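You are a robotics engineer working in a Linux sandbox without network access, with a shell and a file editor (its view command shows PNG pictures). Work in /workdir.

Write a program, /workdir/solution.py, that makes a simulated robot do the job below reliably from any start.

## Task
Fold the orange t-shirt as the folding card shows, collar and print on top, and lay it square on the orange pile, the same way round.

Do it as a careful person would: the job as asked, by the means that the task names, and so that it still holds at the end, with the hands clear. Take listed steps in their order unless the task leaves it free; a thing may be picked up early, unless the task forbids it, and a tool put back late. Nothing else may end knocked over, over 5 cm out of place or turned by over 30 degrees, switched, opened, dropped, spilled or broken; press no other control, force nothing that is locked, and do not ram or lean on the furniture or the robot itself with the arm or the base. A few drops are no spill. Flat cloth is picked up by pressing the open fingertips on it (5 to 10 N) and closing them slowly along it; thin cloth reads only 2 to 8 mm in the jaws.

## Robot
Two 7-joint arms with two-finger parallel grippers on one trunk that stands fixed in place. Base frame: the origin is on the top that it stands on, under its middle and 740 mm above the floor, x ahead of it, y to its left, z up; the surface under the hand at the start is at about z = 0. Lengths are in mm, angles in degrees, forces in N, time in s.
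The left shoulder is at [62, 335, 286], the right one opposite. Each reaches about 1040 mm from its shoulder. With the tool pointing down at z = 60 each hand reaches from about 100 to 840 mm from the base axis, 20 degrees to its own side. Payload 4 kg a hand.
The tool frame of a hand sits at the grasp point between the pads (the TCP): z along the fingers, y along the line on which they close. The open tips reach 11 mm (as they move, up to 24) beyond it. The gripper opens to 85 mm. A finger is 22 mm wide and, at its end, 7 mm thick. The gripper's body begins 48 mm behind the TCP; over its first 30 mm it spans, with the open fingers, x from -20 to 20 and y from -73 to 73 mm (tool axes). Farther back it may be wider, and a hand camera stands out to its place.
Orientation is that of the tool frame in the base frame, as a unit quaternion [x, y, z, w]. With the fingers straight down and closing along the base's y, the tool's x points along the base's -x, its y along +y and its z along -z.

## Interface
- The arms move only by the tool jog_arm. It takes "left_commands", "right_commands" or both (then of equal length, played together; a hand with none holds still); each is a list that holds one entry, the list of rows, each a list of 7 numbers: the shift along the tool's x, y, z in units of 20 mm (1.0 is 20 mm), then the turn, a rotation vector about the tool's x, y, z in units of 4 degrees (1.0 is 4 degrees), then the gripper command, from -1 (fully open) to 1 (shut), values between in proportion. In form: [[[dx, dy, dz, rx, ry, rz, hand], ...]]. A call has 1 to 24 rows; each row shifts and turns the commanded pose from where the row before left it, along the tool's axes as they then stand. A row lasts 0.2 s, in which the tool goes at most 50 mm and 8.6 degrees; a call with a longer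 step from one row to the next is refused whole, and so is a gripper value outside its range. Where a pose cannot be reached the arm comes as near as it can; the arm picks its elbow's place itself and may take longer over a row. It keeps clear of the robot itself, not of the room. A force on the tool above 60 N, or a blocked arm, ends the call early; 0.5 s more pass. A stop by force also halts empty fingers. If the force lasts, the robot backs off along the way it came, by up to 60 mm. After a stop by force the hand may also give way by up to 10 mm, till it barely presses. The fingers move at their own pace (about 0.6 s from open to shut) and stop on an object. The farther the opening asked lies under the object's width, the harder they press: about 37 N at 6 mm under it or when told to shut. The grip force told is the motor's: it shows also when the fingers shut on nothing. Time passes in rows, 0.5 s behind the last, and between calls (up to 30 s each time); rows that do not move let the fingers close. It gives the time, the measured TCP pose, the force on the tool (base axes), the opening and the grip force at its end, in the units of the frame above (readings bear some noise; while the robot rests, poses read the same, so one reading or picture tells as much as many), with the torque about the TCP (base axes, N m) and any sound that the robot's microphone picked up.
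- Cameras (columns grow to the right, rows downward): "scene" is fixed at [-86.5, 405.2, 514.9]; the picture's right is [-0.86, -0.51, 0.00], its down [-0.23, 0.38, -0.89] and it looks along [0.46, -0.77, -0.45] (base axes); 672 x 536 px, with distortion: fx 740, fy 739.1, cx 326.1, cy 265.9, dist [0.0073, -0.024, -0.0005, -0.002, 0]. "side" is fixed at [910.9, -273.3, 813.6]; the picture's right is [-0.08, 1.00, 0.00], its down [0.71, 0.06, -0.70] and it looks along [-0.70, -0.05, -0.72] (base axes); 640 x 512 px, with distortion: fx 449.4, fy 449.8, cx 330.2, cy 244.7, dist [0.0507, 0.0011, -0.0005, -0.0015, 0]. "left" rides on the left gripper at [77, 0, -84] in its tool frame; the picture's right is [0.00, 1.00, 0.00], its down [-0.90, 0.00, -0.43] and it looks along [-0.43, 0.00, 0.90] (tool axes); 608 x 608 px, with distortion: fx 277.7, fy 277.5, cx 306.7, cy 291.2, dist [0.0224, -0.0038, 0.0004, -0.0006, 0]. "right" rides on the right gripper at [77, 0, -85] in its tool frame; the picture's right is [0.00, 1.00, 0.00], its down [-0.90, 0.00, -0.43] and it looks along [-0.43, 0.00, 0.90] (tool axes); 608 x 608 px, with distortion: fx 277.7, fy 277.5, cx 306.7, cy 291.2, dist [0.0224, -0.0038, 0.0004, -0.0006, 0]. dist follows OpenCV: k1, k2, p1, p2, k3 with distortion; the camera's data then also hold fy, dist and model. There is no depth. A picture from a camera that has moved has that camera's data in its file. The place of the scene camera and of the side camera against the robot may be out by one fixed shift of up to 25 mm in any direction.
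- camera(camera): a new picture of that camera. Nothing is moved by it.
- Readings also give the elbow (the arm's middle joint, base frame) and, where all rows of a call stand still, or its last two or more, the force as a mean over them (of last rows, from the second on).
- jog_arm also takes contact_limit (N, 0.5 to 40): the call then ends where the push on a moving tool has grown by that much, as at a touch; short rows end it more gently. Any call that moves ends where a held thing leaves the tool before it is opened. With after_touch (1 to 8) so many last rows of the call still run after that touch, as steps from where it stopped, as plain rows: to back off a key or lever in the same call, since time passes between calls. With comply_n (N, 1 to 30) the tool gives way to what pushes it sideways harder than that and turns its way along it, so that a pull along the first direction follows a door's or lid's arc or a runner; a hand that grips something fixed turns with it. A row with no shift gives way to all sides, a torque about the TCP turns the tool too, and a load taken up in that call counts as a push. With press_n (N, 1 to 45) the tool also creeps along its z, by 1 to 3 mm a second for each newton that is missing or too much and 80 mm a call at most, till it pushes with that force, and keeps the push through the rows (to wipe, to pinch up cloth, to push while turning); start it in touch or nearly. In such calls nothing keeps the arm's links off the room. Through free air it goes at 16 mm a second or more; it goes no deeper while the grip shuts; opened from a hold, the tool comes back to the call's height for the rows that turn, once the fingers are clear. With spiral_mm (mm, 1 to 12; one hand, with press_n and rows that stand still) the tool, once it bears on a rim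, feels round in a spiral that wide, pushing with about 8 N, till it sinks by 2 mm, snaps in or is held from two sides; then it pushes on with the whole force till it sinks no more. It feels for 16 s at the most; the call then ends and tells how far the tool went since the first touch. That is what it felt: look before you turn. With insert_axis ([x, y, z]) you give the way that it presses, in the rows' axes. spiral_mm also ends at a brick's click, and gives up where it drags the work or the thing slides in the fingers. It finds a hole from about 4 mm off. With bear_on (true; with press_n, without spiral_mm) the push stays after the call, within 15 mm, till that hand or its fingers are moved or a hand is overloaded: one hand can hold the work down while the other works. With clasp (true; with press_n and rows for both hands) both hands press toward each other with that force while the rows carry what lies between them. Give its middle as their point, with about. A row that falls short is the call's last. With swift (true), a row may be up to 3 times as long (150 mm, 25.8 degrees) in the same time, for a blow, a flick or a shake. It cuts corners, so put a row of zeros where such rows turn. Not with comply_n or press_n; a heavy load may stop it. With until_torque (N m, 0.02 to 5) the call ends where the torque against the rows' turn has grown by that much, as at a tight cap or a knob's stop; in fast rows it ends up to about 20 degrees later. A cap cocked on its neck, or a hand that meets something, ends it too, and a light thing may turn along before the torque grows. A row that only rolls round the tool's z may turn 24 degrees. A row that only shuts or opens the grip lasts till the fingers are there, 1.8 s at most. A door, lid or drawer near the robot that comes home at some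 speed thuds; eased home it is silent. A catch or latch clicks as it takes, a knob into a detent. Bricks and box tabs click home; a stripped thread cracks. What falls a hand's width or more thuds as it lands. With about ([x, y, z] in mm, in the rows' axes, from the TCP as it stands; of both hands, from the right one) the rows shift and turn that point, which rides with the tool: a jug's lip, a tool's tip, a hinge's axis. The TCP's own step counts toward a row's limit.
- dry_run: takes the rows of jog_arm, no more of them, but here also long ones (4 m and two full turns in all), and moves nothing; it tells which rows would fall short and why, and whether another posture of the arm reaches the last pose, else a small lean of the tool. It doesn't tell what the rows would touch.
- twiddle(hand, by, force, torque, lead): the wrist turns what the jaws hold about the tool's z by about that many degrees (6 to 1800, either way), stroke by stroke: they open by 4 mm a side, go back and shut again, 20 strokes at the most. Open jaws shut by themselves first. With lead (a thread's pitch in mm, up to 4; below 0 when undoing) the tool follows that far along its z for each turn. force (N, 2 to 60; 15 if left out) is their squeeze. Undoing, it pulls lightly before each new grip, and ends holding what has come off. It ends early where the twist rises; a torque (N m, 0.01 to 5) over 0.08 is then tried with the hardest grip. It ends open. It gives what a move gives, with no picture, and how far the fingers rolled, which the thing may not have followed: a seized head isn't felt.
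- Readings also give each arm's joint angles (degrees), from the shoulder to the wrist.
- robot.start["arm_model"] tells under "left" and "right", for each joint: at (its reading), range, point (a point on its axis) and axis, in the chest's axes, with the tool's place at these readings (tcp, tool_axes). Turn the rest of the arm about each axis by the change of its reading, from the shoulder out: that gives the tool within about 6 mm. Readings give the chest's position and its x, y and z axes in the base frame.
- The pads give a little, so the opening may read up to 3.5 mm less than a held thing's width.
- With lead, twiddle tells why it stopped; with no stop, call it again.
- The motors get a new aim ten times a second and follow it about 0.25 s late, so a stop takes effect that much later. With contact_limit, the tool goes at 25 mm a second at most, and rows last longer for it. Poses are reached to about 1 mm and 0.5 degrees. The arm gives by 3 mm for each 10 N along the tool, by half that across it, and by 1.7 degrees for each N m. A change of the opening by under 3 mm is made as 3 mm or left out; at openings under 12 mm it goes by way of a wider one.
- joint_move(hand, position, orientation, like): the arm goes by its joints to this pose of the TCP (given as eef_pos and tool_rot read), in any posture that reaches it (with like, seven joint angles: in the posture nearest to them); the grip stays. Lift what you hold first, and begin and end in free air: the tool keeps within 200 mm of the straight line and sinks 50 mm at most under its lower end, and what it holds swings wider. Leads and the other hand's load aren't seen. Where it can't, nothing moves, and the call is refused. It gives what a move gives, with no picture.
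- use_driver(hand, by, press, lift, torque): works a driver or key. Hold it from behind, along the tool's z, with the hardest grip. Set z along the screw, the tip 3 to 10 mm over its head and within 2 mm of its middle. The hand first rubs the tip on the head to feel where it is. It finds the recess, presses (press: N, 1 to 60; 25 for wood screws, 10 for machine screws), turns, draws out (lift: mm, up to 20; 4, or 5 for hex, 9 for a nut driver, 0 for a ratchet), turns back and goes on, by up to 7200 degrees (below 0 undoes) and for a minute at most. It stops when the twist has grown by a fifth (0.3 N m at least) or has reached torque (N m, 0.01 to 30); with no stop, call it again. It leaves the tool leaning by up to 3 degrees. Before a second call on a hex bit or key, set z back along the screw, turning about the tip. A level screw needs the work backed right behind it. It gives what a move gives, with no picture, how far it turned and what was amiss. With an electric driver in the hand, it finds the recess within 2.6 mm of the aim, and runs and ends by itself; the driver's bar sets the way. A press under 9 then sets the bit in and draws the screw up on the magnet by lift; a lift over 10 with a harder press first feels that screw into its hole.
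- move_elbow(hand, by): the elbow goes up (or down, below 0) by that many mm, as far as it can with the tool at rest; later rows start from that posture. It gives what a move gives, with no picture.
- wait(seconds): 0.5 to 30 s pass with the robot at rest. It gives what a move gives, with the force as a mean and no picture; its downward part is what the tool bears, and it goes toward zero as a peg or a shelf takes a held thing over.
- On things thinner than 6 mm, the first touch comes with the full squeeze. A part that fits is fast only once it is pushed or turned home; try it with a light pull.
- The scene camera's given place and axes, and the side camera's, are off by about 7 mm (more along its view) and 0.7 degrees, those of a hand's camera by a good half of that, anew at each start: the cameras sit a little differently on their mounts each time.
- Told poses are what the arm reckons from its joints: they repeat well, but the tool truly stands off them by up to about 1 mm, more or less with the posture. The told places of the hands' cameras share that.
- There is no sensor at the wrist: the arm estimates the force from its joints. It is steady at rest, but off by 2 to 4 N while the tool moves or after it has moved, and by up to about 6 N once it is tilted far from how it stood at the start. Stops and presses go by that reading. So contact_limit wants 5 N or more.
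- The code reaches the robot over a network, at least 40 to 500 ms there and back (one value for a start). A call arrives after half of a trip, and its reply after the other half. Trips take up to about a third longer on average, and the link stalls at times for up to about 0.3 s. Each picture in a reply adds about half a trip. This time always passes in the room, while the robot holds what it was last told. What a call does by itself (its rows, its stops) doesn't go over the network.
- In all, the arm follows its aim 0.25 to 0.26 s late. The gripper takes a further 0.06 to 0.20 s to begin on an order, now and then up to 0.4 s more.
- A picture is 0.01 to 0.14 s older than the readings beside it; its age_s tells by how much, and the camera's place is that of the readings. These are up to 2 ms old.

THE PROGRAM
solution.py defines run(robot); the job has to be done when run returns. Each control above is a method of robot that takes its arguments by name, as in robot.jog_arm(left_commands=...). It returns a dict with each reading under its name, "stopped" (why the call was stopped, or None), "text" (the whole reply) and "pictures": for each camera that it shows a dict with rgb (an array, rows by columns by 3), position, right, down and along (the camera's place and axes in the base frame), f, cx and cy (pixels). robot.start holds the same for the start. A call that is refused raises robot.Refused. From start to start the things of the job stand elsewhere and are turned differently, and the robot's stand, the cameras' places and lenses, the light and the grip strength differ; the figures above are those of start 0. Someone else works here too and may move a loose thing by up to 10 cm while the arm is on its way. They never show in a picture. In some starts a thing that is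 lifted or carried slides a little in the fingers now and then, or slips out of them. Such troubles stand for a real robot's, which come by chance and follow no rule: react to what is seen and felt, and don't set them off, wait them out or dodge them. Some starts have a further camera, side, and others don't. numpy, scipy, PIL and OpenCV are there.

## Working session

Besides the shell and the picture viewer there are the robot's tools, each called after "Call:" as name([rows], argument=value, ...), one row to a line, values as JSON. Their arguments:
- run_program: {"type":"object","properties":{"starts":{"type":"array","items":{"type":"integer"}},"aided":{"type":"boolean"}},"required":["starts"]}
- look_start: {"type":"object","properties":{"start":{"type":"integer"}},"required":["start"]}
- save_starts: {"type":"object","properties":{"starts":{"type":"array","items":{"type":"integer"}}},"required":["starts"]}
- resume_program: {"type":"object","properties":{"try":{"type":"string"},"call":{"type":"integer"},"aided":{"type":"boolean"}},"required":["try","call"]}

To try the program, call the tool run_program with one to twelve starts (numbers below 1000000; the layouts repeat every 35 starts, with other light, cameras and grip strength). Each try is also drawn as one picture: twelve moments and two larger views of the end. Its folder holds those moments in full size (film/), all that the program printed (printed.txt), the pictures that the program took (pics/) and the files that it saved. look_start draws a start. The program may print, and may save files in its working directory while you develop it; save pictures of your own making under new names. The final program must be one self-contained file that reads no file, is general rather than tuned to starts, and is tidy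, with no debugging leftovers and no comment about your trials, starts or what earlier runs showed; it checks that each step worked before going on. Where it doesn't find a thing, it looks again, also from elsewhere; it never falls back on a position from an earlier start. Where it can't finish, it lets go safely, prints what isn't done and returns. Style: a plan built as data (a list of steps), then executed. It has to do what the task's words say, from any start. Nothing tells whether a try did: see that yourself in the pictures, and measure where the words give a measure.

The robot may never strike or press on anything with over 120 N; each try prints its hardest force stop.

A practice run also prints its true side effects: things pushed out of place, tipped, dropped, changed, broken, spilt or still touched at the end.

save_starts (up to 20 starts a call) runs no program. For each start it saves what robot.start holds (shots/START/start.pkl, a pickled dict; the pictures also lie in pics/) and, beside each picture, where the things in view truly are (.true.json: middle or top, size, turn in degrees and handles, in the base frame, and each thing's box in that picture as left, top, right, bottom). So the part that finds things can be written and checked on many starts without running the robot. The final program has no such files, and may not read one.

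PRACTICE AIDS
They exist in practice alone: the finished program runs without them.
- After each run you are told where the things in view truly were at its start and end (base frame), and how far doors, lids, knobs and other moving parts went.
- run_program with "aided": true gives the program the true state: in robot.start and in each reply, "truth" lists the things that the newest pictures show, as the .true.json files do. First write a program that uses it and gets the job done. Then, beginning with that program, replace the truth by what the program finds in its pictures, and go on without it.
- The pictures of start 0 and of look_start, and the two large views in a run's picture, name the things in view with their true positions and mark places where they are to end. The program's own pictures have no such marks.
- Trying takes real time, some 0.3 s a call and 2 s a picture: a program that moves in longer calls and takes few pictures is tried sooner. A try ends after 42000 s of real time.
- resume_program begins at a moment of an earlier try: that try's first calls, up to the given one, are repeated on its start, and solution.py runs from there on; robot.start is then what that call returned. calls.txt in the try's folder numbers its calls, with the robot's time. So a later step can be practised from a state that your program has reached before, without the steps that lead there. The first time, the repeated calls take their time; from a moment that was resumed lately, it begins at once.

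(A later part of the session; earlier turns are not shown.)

```bash
cd /workdir && cat src/g_job.py; cat dev/dbg.py dev/build.py dev/f1.py
```

```text
# ---------------------------------------------------------------- the job

SURVEY_SPOTS = ((380, -200), (380, 150), (450, -450), (200, -450))
SIDE_BITE, HEM_BITE = 26.0, 30.0
HOLDING = 0.8  # least opening with cloth in the jaws


class Job:
    def __init__(self, robot):
        self.body = Body(robot)
        self.planner = self.body.planner
        self.table = self.planner.table
        self.frame = None   # of the shirt: at the middle of its hem, later in the middle of the folded shirt
        self.patch = None   # the shirt as last seen
        self.length = None
        self.sides = {}     # where its edges lie along v: 1 on the left, -1 on the right

    # ------------------------------------------------------------ looking

    def look(self, frame, half_size, z, wanted, swings=None):
        """A picture from above that shows the wanted thing whole; looks from higher up and elsewhere if need be."""
        half_size = np.array(half_size, float)
        for attempt in range(4):
            strokes = look_strokes(frame, half_size + 45 * attempt, z, swings if attempt < 2 else None)
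            self.body.get_ready([{"right": strokes}])
            self.body.play({"right": [replace(self.body.pose("right"), gap=85.0)]})
            view = self.body.snap("right").remounted(self.body.mount)
            self.table.add(view)
            found = list(filter(wanted, view.patches(frame.origin, z, np.linalg.norm(half_size) + 110, 1.25)))
            if found:
                patch = min(found, key=lambda patch: np.linalg.norm(patch.centre - frame.origin))
                if not patch.cut:
                    return view, patch
                frame = Frame(patch.centre, frame.yaw + 45 * attempt)
        raise Trouble("it cannot be seen whole")

    def look_at_shirt(self, swings=None):
        spread = [abs(self.sides[sign]) + (130 if abs(self.sides[sign]) > 130 else 45) for sign in (1, -1)]
        middle = Frame(self.frame.at(self.length / 2, (spread[0] - spread[1]) / 2), self.frame.yaw)
        view, self.patch = self.look(middle, (self.length / 2 + 35, np.mean(spread)), 3.0, lambda patch: not patch.printed, swings)
        return view

    def settle_frame(self, sides):
        """Lays the frame on the hem and on those of the shirt's sides whose place is known."""
        patch = self.patch
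        frame = Frame(patch.centre, patch.squared(self.frame.yaw))
        frame = Frame(frame.at(np.median(patch.edge(frame, 0, -1, -50, 50)), 0), frame.yaw)
        for _ in range(2):
            edges = {sign: patch.edge(frame, 1, sign, 20, 220) for sign in sides}
            slope = np.mean([np.median(edge[-20:] - edge[:20]) / (4 * (len(edge) - 20)) for edge in edges.values()])
            aside = np.mean([np.median(edge) - self.sides[sign] for sign, edge in edges.items()]) - 120 * slope
            frame = Frame(frame.at(0, aside), frame.yaw + np.degrees(slope))
            frame = Frame(frame.at(np.median(patch.edge(frame, 0, -1, -70, 70)), 0), frame.yaw)
        self.frame = frame

    def look_at_pile(self, swings=None):
        pile = self.planner.pile
        view, patch = self.look(pile.frame, pile.size / 2 + 40, pile.top - 11, lambda patch: patch.printed, swings)
        frame, *size = patch.rectangle(patch.print_heading())
        self.planner.pile = Pile(frame, np.array(size), pile.top)
        return view, patch

    # ------------------------------------------------------------ steps

    def find_things(self):
        for hand in HANDS:
            self.table.add(self.body.view(self.body.now["pictures"][hand]))
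        for spot in SURVEY_SPOTS:
            middle = Frame(np.array([*spot, 0.0]), 0.0)
            self.body.get_ready([{"right": look_strokes(middle, np.array([280, 500]), 0.0)}])
            view = self.body.snap("right")
            self.table.add(view)
            for patch in view.patches(middle.origin, 3.0, 700, 2.5):
                if patch.printed and not self.planner.pile:
                    centre = flat(view.onto(patch.white.mean(0), 60.0))
                    self.planner.pile = Pile(Frame(centre, patch.squared()), np.array([240.0, 240.0]), 60.0)
                elif not patch.printed and patch.area > 70000 and (self.patch is None or patch.area > self.patch.area):
                    self.patch = patch
            if self.planner.pile and self.patch:
                return
        raise Trouble("the shirt or its pile is nowhere to be seen")

    def measure_shirt(self):
        """Looks at the flat shirt with the hand turned three ways, which also tells how the camera sits."""
        for _ in range(3):
            looks = []
            for swings in ((0,), (90, 270), (180,)):
                middle = Frame(self.patch.centre, self.patch.collar_heading())
                looks.append(self.look(middle, (260, 290), 3.0, lambda patch: patch.area > 70000 and not patch.printed, swings))
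                self.patch = looks[-1][1]
            fix, misfit = fit_mount([view for view, _ in looks], [patch.rim for _, patch in looks], 3.0)
            if misfit < 1.5:
                break
        else:
            raise Trouble("the pictures of the shirt do not agree")
        self.body.mount = fix
        self.patch = looks[-1][0].remounted(fix).patches(self.patch.centre, 3.0, 450, 1.25)[0]
        self.frame = Frame(self.patch.centre, self.patch.collar_heading())
        hem = np.median(self.patch.edge(self.frame, 0, -1, -50, 50))
        left, right = (np.median(self.patch.edge(self.frame, 1, sign, hem + 20, hem + 220)) for sign in (1, -1))
        self.sides = {1: (left - right) / 2, -1: (right - left) / 2}
        self.settle_frame((1, -1))
        self.length = self.patch.edge(self.frame, 0, 1, -80, 80).max()
        self.table.away = self.frame.u

    def measure_pile(self):
        """Finds the height of the pile from two sights of its print, then its size."""
        view, patch = self.look_at_pile()
        pose = self.body.pose("right")
        aside = pose.R[:, 1] * np.sign(pose.R[:, 1] @ (self.frame.at(self.length / 2, 0) - pose.p))
        self.body.play({"right": [replace(pose, p=pose.p + 130 * flat(aside))]})
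        other = self.body.snap("right").remounted(self.body.mount)
        prints = [found.white.mean(0) for found in other.patches(patch.centre, patch.white[0, 2], 260, 1.25) if found.printed]
        if not prints:
            raise Trouble("the pile's print cannot be seen")
        heights = np.arange(5.0, 160.0)
        misses = [np.linalg.norm(view.onto(patch.white.mean(0), z) - other.onto(prints[0], z)) for z in heights]
        self.planner.pile.top = heights[np.argmin(misses)]
        self.look_at_pile()

    def slide(self, moved):
        """Takes the shirt to another frame with the fingertips pressed on it."""
        centre = self.patch.centre
        way = carried(centre[None], self.frame, [moved])[0, 0] - centre
        u, v = self.frame.local(centre) + self.frame.local(self.frame.origin + way) / max(np.linalg.norm(way), 40) * [0.2 * self.length, 15]
        strokes = slide_strokes(self.frame.at(u, v), self.frame, moved, 2.0)
        strokes = self.body.get_ready([{hand: strokes} for hand in HANDS])
        self.body.perform(strokes, "down")
        self.body.press(strokes, "along", 6)
        self.body.perform(strokes, "off")
        self.frame = moved

    def better_place(self, ways, later=None, limit=6.0):
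        """Where to slide the shirt so that the arms can work on it well, or None if it may stay."""
        cost = self.body.choose(ways(self.frame))[0]
        if cost < limit:
            return None
        frame, centre, pile = self.frame, self.patch.centre, self.planner.pile
        steps = np.array(list(itertools.product(range(-160, 161, 20), range(-160, 161, 20), range(-20, 21, 10))), float)
        places = [Frame(centre + du * frame.u + dv * frame.v + turn(UP, spin) @ (frame.origin - centre), frame.yaw + spin)
                  for du, dv, spin in steps]
        rims = carried(self.patch.rim[::12], frame, places)
        off_pile = np.linalg.norm(np.maximum(np.abs(pile.frame.local(rims)) - pile.size / 2, 0), axis=2).min(1)
        fits = (self.table.read(self.table.to_edge, rims).min(1) > 10) & (off_pile > 35)
        effort = np.linalg.norm(steps * [1, 1, 3], axis=1) / 60
        effort += (np.maximum(70 - self.table.read(self.table.to_standing, rims).min(1), 0) / 25) ** 2
        if later:
            effort += 0.6 * self.planner.unease(later(frame), frame, places)
        guesses = np.where(fits, effort + self.planner.unease(ways(frame), frame, places), np.inf)
        best = (cost - 1.5, None)
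        for _ in range(6):
            k = guesses.argmin()
            if np.isfinite(guesses[k]):
                total = self.body.choose(ways(places[k]))[0] + effort[k] / 2
                best = min(best, (total, places[k]), key=lambda pair: pair[0])
                guesses[np.linalg.norm((steps - steps[k]) * [1, 1, 2], axis=1) < 29] = np.inf
        return best[1]

    def pinch(self, strokes):
        """Whether every hand that pinches has cloth in its jaws afterwards."""
        stopped = self.body.perform(strokes, "down") or self.body.press(strokes, "close", 7)
        return not stopped and self.holds(strokes)

    def holds(self, strokes):
        return all(self.body.opening(hand) >= HOLDING for hand, stroke in strokes.items() if "close" in stroke.phases)

    def undo_pinch(self, strokes):
        for stroke in strokes.values():
            if "close" in stroke.phases:
                stroke.phases["undo"] = [pose.raised(2) for pose in stroke.phases["close"][::-1]] + stroke.phases["down"][-2::-1]
        self.body.perform(strokes, "undo")

    def finish_phase(self, strokes, phase):
        """Plays a phase to its end although a hand loses its hold."""
        paths = {hand: stroke.phases[phase] for hand, stroke in strokes.items() if phase in stroke.phases}
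        for _ in range(3):
            if not self.body.play(paths):
                return
            done = 1 + np.argmin(sum(np.array([np.linalg.norm(pose.p - self.body.pose(hand).p) for pose in path])
                                     for hand, path in paths.items()))
            paths = {hand: path[min(done, len(path) - 1):] for hand, path in paths.items()}
        raise Trouble("the arms are held up")

    def fold(self, ways):
        strokes = self.body.get_ready(ways(self.frame))
        if not self.pinch(strokes):
            return self.undo_pinch(strokes)
        self.finish_phase(strokes, "over")
        self.finish_phase(strokes, "off")

    def side_ways(self, sign, line):
        """How the hands can fold in what lies beyond the line on one side; None if nothing does."""
        corner = np.median(self.patch.edge(self.frame, 1, sign, 10, 40)) * sign
        tip = self.patch.outermost(self.frame, [0, sign]) * [1, sign]
        grips = [(18.0, corner - SIDE_BITE)] if corner > line + 22 else []
        grips += [(tip[0] - 7, tip[1] - SIDE_BITE - 2)] if tip[1] > line + 22 and tip[0] > 150 else []

        def ways(frame):
            strokes = [fold_strokes(Pinch(frame.at(u, sign * v), sign * frame.v, SIDE_BITE + 11),
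                                    frame.at(u, sign * (2 * line + 7 - v)), 10, 10) for u, v in grips]
            return [dict(zip(hands, strokes)) for hands in (HANDS, HANDS[::-1])]
        return ways if grips else None

    def hem_ways(self, frame):
        spread = self.planner.pile.size[1] / 2 - 25
        return [{hand: fold_strokes(Pinch(frame.at(HEM_BITE, sign * spread), -frame.u, HEM_BITE + 12, (4, 4), 7),
                                    frame.at(self.length - HEM_BITE - T["hem"], sign * spread), 14, 18)
                 for hand, sign in zip(HANDS, (1, -1))}]

    def fold_side(self, sign):
        line = self.planner.pile.size[1] / 2 + 2
        for _ in range(5):
            self.look_at_shirt()
            self.settle_frame((-sign,))
            ways = self.side_ways(sign, line)
            if ways is None:
                self.sides[sign] = np.median(self.patch.edge(self.frame, 1, sign, 20, 220))
                return
            place = self.better_place(ways, self.hem_ways if sign > 0 else None)
            if place:
                self.slide(place)
            else:
                self.fold(ways)
        raise Trouble("the side does not stay folded")

    def look_at_packet(self):
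        self.patch = self.look(self.frame, (160, 140), 9.0, lambda patch: not patch.printed)[1]
        self.frame, self.length, width = self.patch.rectangle(self.frame.yaw)
        return width

    def fold_hem(self):
        for attempt in range(5):
            if attempt:
                self.look_at_shirt()
            middle = (self.sides[1] + self.sides[-1]) / 2
            self.sides = {sign: side - middle for sign, side in self.sides.items()}
            if np.ptp(self.frame.local(self.patch.rim)[:, 0]) < 0.7 * self.length:
                self.frame = Frame(self.patch.centre, self.frame.yaw)
                self.look_at_packet()
                return
            self.settle_frame((1, -1))
            place = self.better_place(self.hem_ways, limit=8.0)
            if place:
                self.slide(place)
            else:
                self.fold(self.hem_ways)
        raise Trouble("the hem does not stay folded")

    def carry_ways(self, frame):
        return [{"right": carry_strokes(frame, self.length, self.planner.pile)}]

    def turn_onto_pile(self):
        for _ in range(4):
            self.look_at_pile()
            self.look_at_packet()
            place = self.better_place(self.carry_ways)
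            if place:
                self.slide(place)
                continue
            strokes = self.body.get_ready(self.carry_ways(self.frame))
            if not self.pinch(strokes):
                self.undo_pinch(strokes)
                continue
            for phase in ("lift", "across", "lay", "off"):
                self.finish_phase(strokes, phase)
                self.after(phase)
            return
        raise Trouble("the folded shirt cannot be picked up")


import time, pickle
_LOG = open("log.txt", "w", buffering=1)
def note(*a): print(*a, file=_LOG)
_call, _snap, _choose = Body.call, Body.snap, Body.choose
COUNT = [0]
def _logged_call(s, name, **kw):
    t0 = time.time(); import sys; who = [f for f in (sys._getframe(k).f_code.co_name for k in (1, 2, 3))]
    try: r = _call(s, name, **kw)
    except s.robot.Refused as e:
        note("REFUSED", name, e); raise
    COUNT[0] += 1; L = s.now
    hs = [kw["hand"]] if "hand" in kw else [h for h in HANDS if h + "_commands" in kw] or HANDS
    note(f"[{COUNT[0]}] {name[:3]} {'<'.join(who[1:])} ({time.time()-t0:.0f}s) t={L['t']:.1f}", f"STOP {r}" if r else "", *[l[:200] for l in L['text'].splitlines() if 'reach' in l or 'clear' in l],
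         *[f"| {h[0]} {np.round(s.pose(h).p,1)} F{np.round(L[h+'_force'],1)} o{L[h+'_opening']} g{L[h+'_finger_force']} j{np.round(s.joints(h)).astype(int)}" for h in hs],
         "dq %.0f" % np.abs(s.joints(kw["hand"]) - kw["like"]).max() if "like" in kw else "")
    return r
def _logged_snap(s, camera, name=None):
    r = s.robot.camera(camera=camera); COUNT[0] += 1; p = r["pictures"][camera]
    parts = np.vstack([MAST_BALLS] + [part for hand, arm in s.planner.arms.items() for part in (arm.column, np.c_[s.balls(hand), RADII])])
    q = dict(p); q["rgb"] = cv2.imencode(".png", np.asarray(p["rgb"]))[1]; q["balls"] = parts; q["truth"] = r.get("truth"); q["tool"] = (s.pose(camera).p, s.pose(camera).R) if camera in HANDS else None
    pickle.dump(q, open(f"v{COUNT[0]:03d}_{TAG[0]}_{camera}.pkl", "wb")); note(f"[{COUNT[0]}] snap {camera} {TAG[0]}")
    s.truth = r.get("truth")
    return s.view(p)
def _logged_choose(s, alternatives):
    t0 = time.process_time(); c, ch = _choose(s, alternatives)
    if alternatives != [{}]: note("  choose %.1f" % c, ch and [(h, "pitch %d" % np.degrees(np.arcsin(x.poses[0].R[2, 0])), "room %d" % s.planner.room(h, x.balls).min()) for h, x in ch.items()], "%.1fs" % (time.process_time() - t0))
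    return c, ch
TAG = ["x"]
Body.call, Body.snap, Body.choose = _logged_call, _logged_snap, _logged_choose
def things(truth): return truth["things"] if isinstance(truth, dict) else truth
def true_frame(truth):
    sh = [t for t in things(truth) if "neck" in t][0]
    oc = np.array(sh["own_corners"]); hem = (oc[0] + oc[1]) / 2
    return Frame(flat(hem), bearing(np.array(sh["neck"]) - hem))
import sys,glob
def source(extra=()):
    return ''.join(open(f).read() for f in sorted(glob.glob('/workdir/src/*.py')))+''.join(open(f).read() for f in extra)
if __name__=='__main__':
    open('/workdir/solution.py','w').write(source(sys.argv[1:]))

def run(robot):
    b = Body(robot)
    TAG[0] = "survey"
    b.get_ready([{"right": look_strokes(Frame(np.array([380., -200, 0]), 0), np.array([280., 500]), 0)}])
    v = b.snap("right")
    P = v.patches(np.array([380., -200, 0]), 2, 700, 2.5)
    note([(p.area, p.cut, p.printed, p.centre.round()) for p in P])
    shirt = [p for p in P if not p.printed][0]; pile = [p for p in P if p.printed][0]
    S = Frame(shirt.centre, shirt.collar_heading())
    pc = flat(v.onto(pile.white.mean(0), 62))
    b.planner.pile = Pile(Frame(pc, pile.squared()), np.array([260., 260]), 62)
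    strokes = look_strokes(S, np.array([255., 290]), 0)
    for k, sub in enumerate((strokes[0:3], strokes[12:15], strokes[6:9] + strokes[18:21])):
        TAG[0] = f"flat{k}"
        try: b.get_ready([{"right": sub}]); b.snap("right")
        except (Trouble, robot.Refused) as e: note("trouble", e)
    TAG[0] = "pile"
    b.get_ready([{"right": look_strokes(Frame(pc, pile.squared()), np.array([170., 170]), 62)}]); b.snap("right")
    p = b.pose("right")
    for d in (70, -70):
        b.play({"right": [replace(p, p=p.p + d * unit(flat(p.R[:, 1])))]}); b.snap("right")
    TAG[0] = "mast"
    b.get_ready([{"right": look_strokes(Frame(np.array([60., 0, 0]), 0), np.array([50., 50]), 60, 280)}]); b.snap("right")
```

```bash
cd /workdir && cat dev/layouts.py dev/t_plan.py dev/t_cal.py dev/snaps.py dev/geo.py dev/last.py; ls runs/011_start2 runs/010_start9 shots shots/0; cat dev/e5.py
```

```text
import sys; sys.path.insert(0,'/workdir/dev')
from geo import *
import os
def layout(s):
    T=[]
    for k in sorted(map(int,os.listdir('/workdir/shots'))):
        if k%35==s%35: T+=truth(k)
    sh=[t for t in T if 'neck' in t][0]
    oc=np.array(sh['own_corners']); hem=(oc[0]+oc[1])/2; v=np.array(sh['neck'])-hem; hem[2]=0
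    pile=sorted([t for t in T if t['name'].startswith('folded')],key=lambda t:-t['centre'][2])
    card=[t for t in T if t['name'].startswith('folding')]; box=[t for t in T if t['name'].startswith('tissue')]
    return dict(hem=hem,yaw=float(np.degrees(np.arctan2(v[1],v[0]))),pile=(np.array(pile[0]['centre'])*[1,1,0],pile[0]['yaw']+90) if pile else None,card=card[0] if card else None,box=box[0] if box else None)
OUT=np.array([(0,165),(258,164),(243,201),(330,255),(400,140),(441,52),(425,0)],float); OUT=np.vstack([OUT,(OUT*[1,-1])[-2::-1]])
if __name__=='__main__':
    ims=[]
    for s in range(35):
        L=layout(s); res=4.; im=np.full((290,290,3),255,np.uint8)
        px=lambda p:(int(130-(p[1])/res),int(255-(p[0])/res))
        def poly(c,yaw,pts,col):
            a=np.radians(yaw); e1=np.array([np.cos(a),np.sin(a)]); e2=np.array([-e1[1],e1[0]])
            cv2.polylines(im,[np.array([px(np.array(c[:2])+i*e1+j*e2) for i,j in pts])],True,col,1)
        for y in (330,-330): cv2.circle(im,px((60,y)),int(243/res),(255,200,200),1); cv2.circle(im,px((60,y)),int(46/res),(255,0,0),1)
        cv2.circle(im,px((-10,0)),11,(0,0,0),1); poly(L['hem'],L['yaw'],OUT,(0,120,255))
        if L['pile']: poly(*L['pile'],[(114,94),(114,30),(90,0),(114,-30),(114,-94),(-114,-94),(-114,94)],(0,0,255))
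        for t in (L['card'],L['box']):
            if t: poly(t['centre'],t['yaw'],[(i*t['size'][0]/2,j*t['size'][1]/2) for i,j in((1,1),(1,-1),(-1,-1),(-1,1))],(0,140,0))
        cv2.putText(im,str(s),(5,20),0,0.7,(0,128,0),2); cv2.rectangle(im,(0,0),(289,289),(200,200,200)); ims.append(im)
    cv2.imwrite('view/a.png',np.vstack([np.hstack(ims[i:i+7]) for i in range(0,35,7)]))
import sys,time; sys.path.insert(0,'dev')
from layouts import *
import build; exec(build.source())
def setup(s):
    d=pickle.load(open(f'shots/{s}/start.pkl','rb')); L=layout(s); S=Frame(L['hem'],L['yaw']); P=Planner(d)
    if L['pile'] is None: L['pile']=(np.array([230,-480.,0]),-5.)
    P.pile=Pile(Frame(*L['pile']),np.array([229.,189]),62.)
    P.fence_in(np.array([S.at(*p) for p in OUT]+[P.pile.frame.at(a*115,b*95) for a in(1,-1) for b in(1,-1)]))
    return d,L,S,P,{h:np.array(d[h+'_joint angles']) for h in HANDS}
def cardgap(L,ch):
    t=L['card']
    if not t: return 999
    F=Frame(np.array(t['centre'])*[1,1,0],t['yaw']+90)
    pts=np.array([F.at(-96+z*0.36,v,z) for z in range(0,266,15) for v in range(-210,211,15)])
    return int(min(gaps(s.balls,RADII,pts,np.zeros(len(pts))).min() for s in ch.values()))
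def desc(L,P,r):
    c,ch=r
    if ch is None: return 'NONE'
    return '%.1f '%c+' '.join('%s:p%d r%d'%(h[0],np.degrees(np.arcsin(s.poses[0].R[2,0])),P.room(h,s.balls).min()) for h,s in ch.items())+' a%d c%d'%(gaps(ch['left'].balls,RADII,ch['right'].balls,RADII).min(),cardgap(L,ch))
def side(S,k):
    a=fold_strokes(Pinch(S.at(18,k*139),k*S.v,36),S.at(18,k*56),10,10); b=fold_strokes(Pinch(S.at(324,k*228),k*S.v,38),S.at(324,-k*33),10,10)
    return [dict(left=a,right=b),dict(left=b,right=a)]
def hem(S):
    return [{h:fold_strokes(Pinch(S.at(30,k*64),-S.u,42,(4,4),7),S.at(384,k*64),14,18) for h,k in(('left',1),('right',-1))}]
if __name__=='__main__':
  for s in range(35):
    d,L,S,P,now=setup(s); t0=time.time()
    r=[P.choose(a,now) for a in (side(S,-1),side(S,1),hem(S),[dict(left=rest_strokes(P.arms['left']),right=look_strokes(Frame(S.at(220,0),S.yaw),np.array([250,285]),0))])]
    print(s,' | '.join(desc(L,P,x) for x in r),'%.1fs'%(time.time()-t0),flush=True)
import sys; sys.path.insert(0,'dev')
from layouts import *
from snaps import *
import build,time; exec(build.source())
for d in runs(sys.argv[1]):
    s=int(d.split('start')[1]); L=layout(s); T_=Frame(L['hem'],L['yaw']); PT=Frame(*L['pile'])
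    V=[View(p,p['balls']) for p in map(load,sorted(glob.glob(d+'/v*flat*.pkl')))]; S=[View(p,p['balls']) for p in map(load,sorted(glob.glob(d+'/v*survey*.pkl')))]
    for W in (V,V+S):
        t0=time.time(); fix,mis=fit_mount(W,[v.patches(T_.at(230,0),3,400,1.25)[0].rim for v in W],3.); print(s,fix.round(2),'%.2f'%mis,'%.1fs'%(time.time()-t0),end=' ')
        q=V[0].remounted(fix).patches(T_.at(230,0),3,380,1.25)[0]; yaw=q.collar_heading(); g=Frame(q.centre,yaw)
        hem=np.median(q.edge(g,0,-1,-100,100)); l,r=(np.median(q.edge(g,1,k,hem+20,hem+200)) for k in(1,-1)); F=Frame(g.at(hem,(l+r)/2),yaw)
        print('dyaw %.1f'%wrap(yaw-L['yaw']),'hem',T_.local(F.origin).round(1),'w %.1f'%(l-r),'len %.1f'%q.edge(F,0,1,-80,80).max(),end=' ')
        P=[View(p,p['balls']).remounted(fix) for p in map(load,sorted(glob.glob(d+'/v*pile*.pkl')))]
        Q=[[x for x in v.patches(PT.origin,51,240,1.25) if x.printed][0] for v in P]
        H=np.arange(20,100,.5); z=H[np.argmin([np.linalg.norm(P[1].onto(Q[1].white.mean(0),h)-P[2].onto(Q[2].white.mean(0),h)) for h in H])]
        F,a,b=Q[0].rectangle(Q[0].print_heading()); print('pile z',z,PT.local(F.origin).round(1),'%.1f %.1f %.1f'%(wrap(F.yaw-PT.yaw),a,b))
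import sys; sys.path.insert(0,'/workdir/dev')
from geo import *
def load(f):
    p=pickle.load(open(f,'rb')); p['rgb']=cv2.imdecode(p['rgb'],1); return p
def runs(run): return sorted(glob.glob(f'/workdir/runs/{run}_start*'),key=lambda d:int(d.split('start')[1].split('_')[0]))
def sheet(ims,cols,name='a'):
    while len(ims)%cols: ims.append(np.zeros_like(ims[0]))
    cv2.imwrite(f'/workdir/view/{name}.png',np.vstack([np.hstack(ims[i:i+cols]) for i in range(0,len(ims),cols)]))
if __name__=='__main__':
    run,cols=sys.argv[1],int(sys.argv[2]); ims=[]
    for d in runs(run):
        for pat in sys.argv[3:]:
            fs=sorted(glob.glob(f'{d}/v*_{pat}*.pkl'))
            im=load(fs[0])['rgb'][:400,:,::-1].copy() if fs else np.zeros((400,608,3),np.uint8)
            cv2.putText(im,d.split('start')[1]+' '+pat,(5,20),0,0.7,(0,255,0),2); ims.append(im)
    sheet(ims,cols)
import pickle, json, glob, numpy as np, cv2
def project(pic, P):
    P=np.asarray(P,float); d=P-np.asarray(pic['position'])
    z=d@pic['along']; zz=np.maximum(z,1e-3)
    x=d@pic['right']/zz; y=d@pic['down']/zz
    k1,k2,p1,p2,k3=pic.get('dist',np.zeros(5))
    r2=np.minimum(x*x+y*y,4); g=1+k1*r2+k2*r2*r2+k3*r2**3
    u=pic['f']*(x*g+2*p1*x*y+p2*(r2+2*x*x))+pic['cx']; v=pic.get('fy',pic['f'])*(y*g+p1*(r2+2*y*y)+2*p2*x*y)+pic['cy']
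    u=np.where(z>1,u,-1e4)
    return np.stack([u,v],-1)
def ortho(pic, centre, yaw, size, res=1.0, z=3):
    """up in picture = heading yaw"""
    h,w=int(size[0]/res),int(size[1]/res)
    a=(h/2-np.arange(h)-.5)*res; c=(w/2-np.arange(w)-.5)*res
    A,C=np.meshgrid(a,c,indexing='ij')
    cs,sn=np.cos(np.radians(yaw)),np.sin(np.radians(yaw))
    P=np.stack([centre[0]+A*cs-C*sn,centre[1]+A*sn+C*cs,np.full_like(A,z)],-1)
    uv=project(pic,P).astype(np.float32)
    return cv2.remap(pic['rgb'],uv[...,0],uv[...,1],cv2.INTER_CUBIC)
def truth(s):
    things={}
    for f in glob.glob(f'/workdir/shots/{s}/pics/*.true.json'):
        for t in json.load(open(f))['things']: things[(t['name'],tuple(t['centre']))]=t
    return list(things.values())
def loadpic(path):
    p=json.load(open(path[:-4]+'.json')); p={k:(np.array(v) if isinstance(v,list) else v) for k,v in p.items()}
    p['rgb']=cv2.imread(path)[:,:,::-1].copy(); return p
import sys, glob, cv2, numpy as np, os
# usage: last.py run cols size starts(comma) cam:index ...   picture crops round the orange
run=sys.argv[1]; cols=int(sys.argv[2]); sz=int(sys.argv[3]); ims=[]
for s in sys.argv[4].split(','):
    for spec in sys.argv[5:]:
        c,i,*z=spec.split(':'); fs=sorted(glob.glob(f'runs/{run}_start{s}/pics/*_{c}.png'))
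        try: f=fs[int(i)]
        except IndexError: ims.append(np.zeros((sz,sz,3),np.uint8)); continue
        im=cv2.imread(f)
        if z:
            r=int(z[0])//2
            if len(z)>1: x,y=int(z[1]),int(z[2])
            else:
                h=cv2.cvtColor(im,cv2.COLOR_BGR2HSV); m=(h[...,0]<20)&(h[...,1]>150)&(h[...,2]>40)
                n,lab,st,cen=cv2.connectedComponentsWithStats(m.astype(np.uint8))
                x,y=cen[1+np.argmax(st[1:,4])].astype(int) if n>1 else (300,300)
            x=np.clip(x,r,im.shape[1]-r); y=np.clip(y,r,im.shape[0]-r); im=im[y-r:y+r,x-r:x+r]
        im=(255*(im/255.)**0.85).astype(np.uint8)
        k=sz/max(im.shape[:2]); im=cv2.resize(im,None,fx=k,fy=k,interpolation=cv2.INTER_AREA if k<1 else cv2.INTER_CUBIC)
        o=np.zeros((sz,sz,3),np.uint8); o[:im.shape[0],:im.shape[1]]=im[:sz,:sz]
        cv2.putText(o,s+' '+os.path.basename(f)[:-4],(5,18),0,0.55,(0,255,0),2); ims.append(o)
while len(ims)%cols: ims.append(np.zeros_like(ims[0]))
cv2.imwrite('view/a.png',np.vstack([np.hstack(ims[i:i+cols]) for i in range(0,len(ims),cols)]))
runs/010_start9:
calls.txt
film.png
log.txt
packet.pkl
printed.txt
solution.py
strip.pkl

runs/011_start2:
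calls.txt
film.png
log.txt
printed.txt
solution.py
v003_survey_right.pkl
v006_flat0_right.pkl
v009_flat1_right.pkl
v012_flat2_right.pkl
v015_pile_right.pkl
v017_pile_right.pkl
v019_pile_right.pkl
v023_mast_right.pkl

shots:
0
1
10
11
114
12
13
14
149
15
16
17
18
184
19
2
20
21
219
22
23
24
25
254
26
27
28
289
29
3
30
31
32
324
33
34
359
394
4
44
5
6
7
79
8
9

shots/0:
pics
start.pkl
HEM = [(30, 6, 6), (30, 3, 3), (36, 5, 12), (26, 6, 15)]
FLIP = [("side", 45, 8, 8), ("side", 45, 8, 22), ("side", 35, 10, 22), ("side", 55, 8, 20), ("side", 45, 3, 3), ("side", 30, 14, 14),
        ("fold", 45, 8, 8), ("fold", 45, 8, 25), ("fold", 32, 10, 25), ("collar", 55, 5, 5), ("collar", 55, 5, 15), ("collar", 65, 4, 12)]
def run(robot):
    b = Bot(robot); t0 = time.time()
    k = KEY[tuple(robot.start["left_eef_pos"])]; note(k, HEM[k % 4], FLIP[k])
    hem, yaw = b.frame = shirt_frame(robot.start["truth"])
    u, v = heading(yaw), heading(yaw + 90)
    P = lambda a, c, z=0: hem + a * u + c * v + z * UP
    def look(name, a=190, z=280):
        b.path("look", step=48, left=[(b.pos("left") * [1, 1, 0] + [0, 60, 200],), (P(250, 330, 300), tool(yaw), 85)], right=[(b.pos("right") * [1, 1, 0] + [0, -40, 200],), (P(a, 0, z), tool(yaw), 85)])
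        b.snap("right", name); brief(b)
    F = 99; bite = 26
    for side, hh, sh in ((-1, "left", "right"), (1, "right", "left")):
        G = {hh: dict(p=P(18, side * (165 - bite)), to=P(18, side * (2 * F - 165 + bite - 3)), out=side * v, R=tool(yaw), o=bite + 10, roll=2),
             sh: dict(p=P(324, side * 228), to=P(324, side * (2 * F - 228 - 3)), out=side * v, R=tool(yaw), o=38, roll=2)}
        if side > 0: b.path("go", step=48, left=[(P(324, 228, 150),)], right=[(P(18, 0, 150),)])
        pinch(b, G); fold(b, G); release(b, G, dz=(k % 3) * 1.5); brief(b)
        if side < 0:
            b.path("go", step=48, left=[(P(150, 200, 150),)], right=[(P(324, -50, 150),)])
            sh_ = shirt_truth(b.last["truth"]); oc = np.array(sh_["own_corners"]); d = (oc[1] - P(0, 166.5)) / 2 + (np.array(sh_["neck"]) - P(434, 0)) / 2; d[2] = 0
            hem = hem + d; note("shift", d)
    look("strip")
    nl, nr, fl, fr = corners(b, yaw)
    hem = (nl + nr) / 2; d = (fl + fr) / 2 - hem; yaw = np.degrees(np.arctan2(d[1], d[0])); u, v = heading(yaw), heading(yaw + 90)
    b.path("go", step=48, left=[(P(100, 120, 200),)], right=[(P(100, -120, 200),)])
    spin(b, left=270, right=-270)
    bite, r0, r1 = HEM[k % 4]
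    G = {h: dict(p=P(bite, s * 64), to=P(428 - bite, s * 64), out=-u, R=tool(yaw - s * 90), o=bite + 12, roll=r0, roll1=r1, end=7) for h, s in (("left", 1), ("right", -1))}
    pinch(b, G); b.snap("left"); b.snap("right"); brief(b)
    fold(b, G, n=14, low=18); b.snap("left"); b.snap("right"); brief(b)
    release(b, G, o=24)
    b.path("go", step=48, left=[(P(300, 150, 200),)], right=[(P(300, -150, 200),)])
    spin(b, left=-270, right=270)
    look("packet", 290, 200)
    nl, nr, fl, fr = corners(b, yaw)
    c = (nl + nr + fl + fr) / 4; neck = np.array(shirt_truth(b.last["truth"])["neck"]) * [1, 1, 0]
    kind, bite, r0, r1 = FLIP[k]
    edge, out, R, span = {"side": ((nl + fl) / 2, v, tool(yaw), 185), "fold": ((nl + nr) / 2, -u, tool(yaw - 90), 222), "collar": (neck, u, tool(yaw - 90), 222)}[kind]
    b.path("go", step=48, left=[(P(200, 400, 200),)], right=[(edge + 150 * UP, R)])
    g = dict(p=edge - out * bite, out=out, R=R, o=bite + 14, roll=r0, roll1=r1, end=16, z=2)
    pinch(b, {"right": g}, n=6); b.snap("right"); b.snap("left"); brief(b)
    L = span - bite
    ax = np.cross(UP, out)
    top = g["p"] - out * L * 0.9 + UP * (L + 50)
    b.path("lift", step=30, right=[at_tip(g["p"] - out * L * 0.3 + UP * L * 0.6, turn(ax, r1 / 2) @ R, 0), at_tip(top - 60 * UP, R, 0), at_tip(top, R, 0)])
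    for cam in ("right", "left", "scene", "side"): b.snap(cam)
    brief(b)
    note("wall", time.time() - t0)
```

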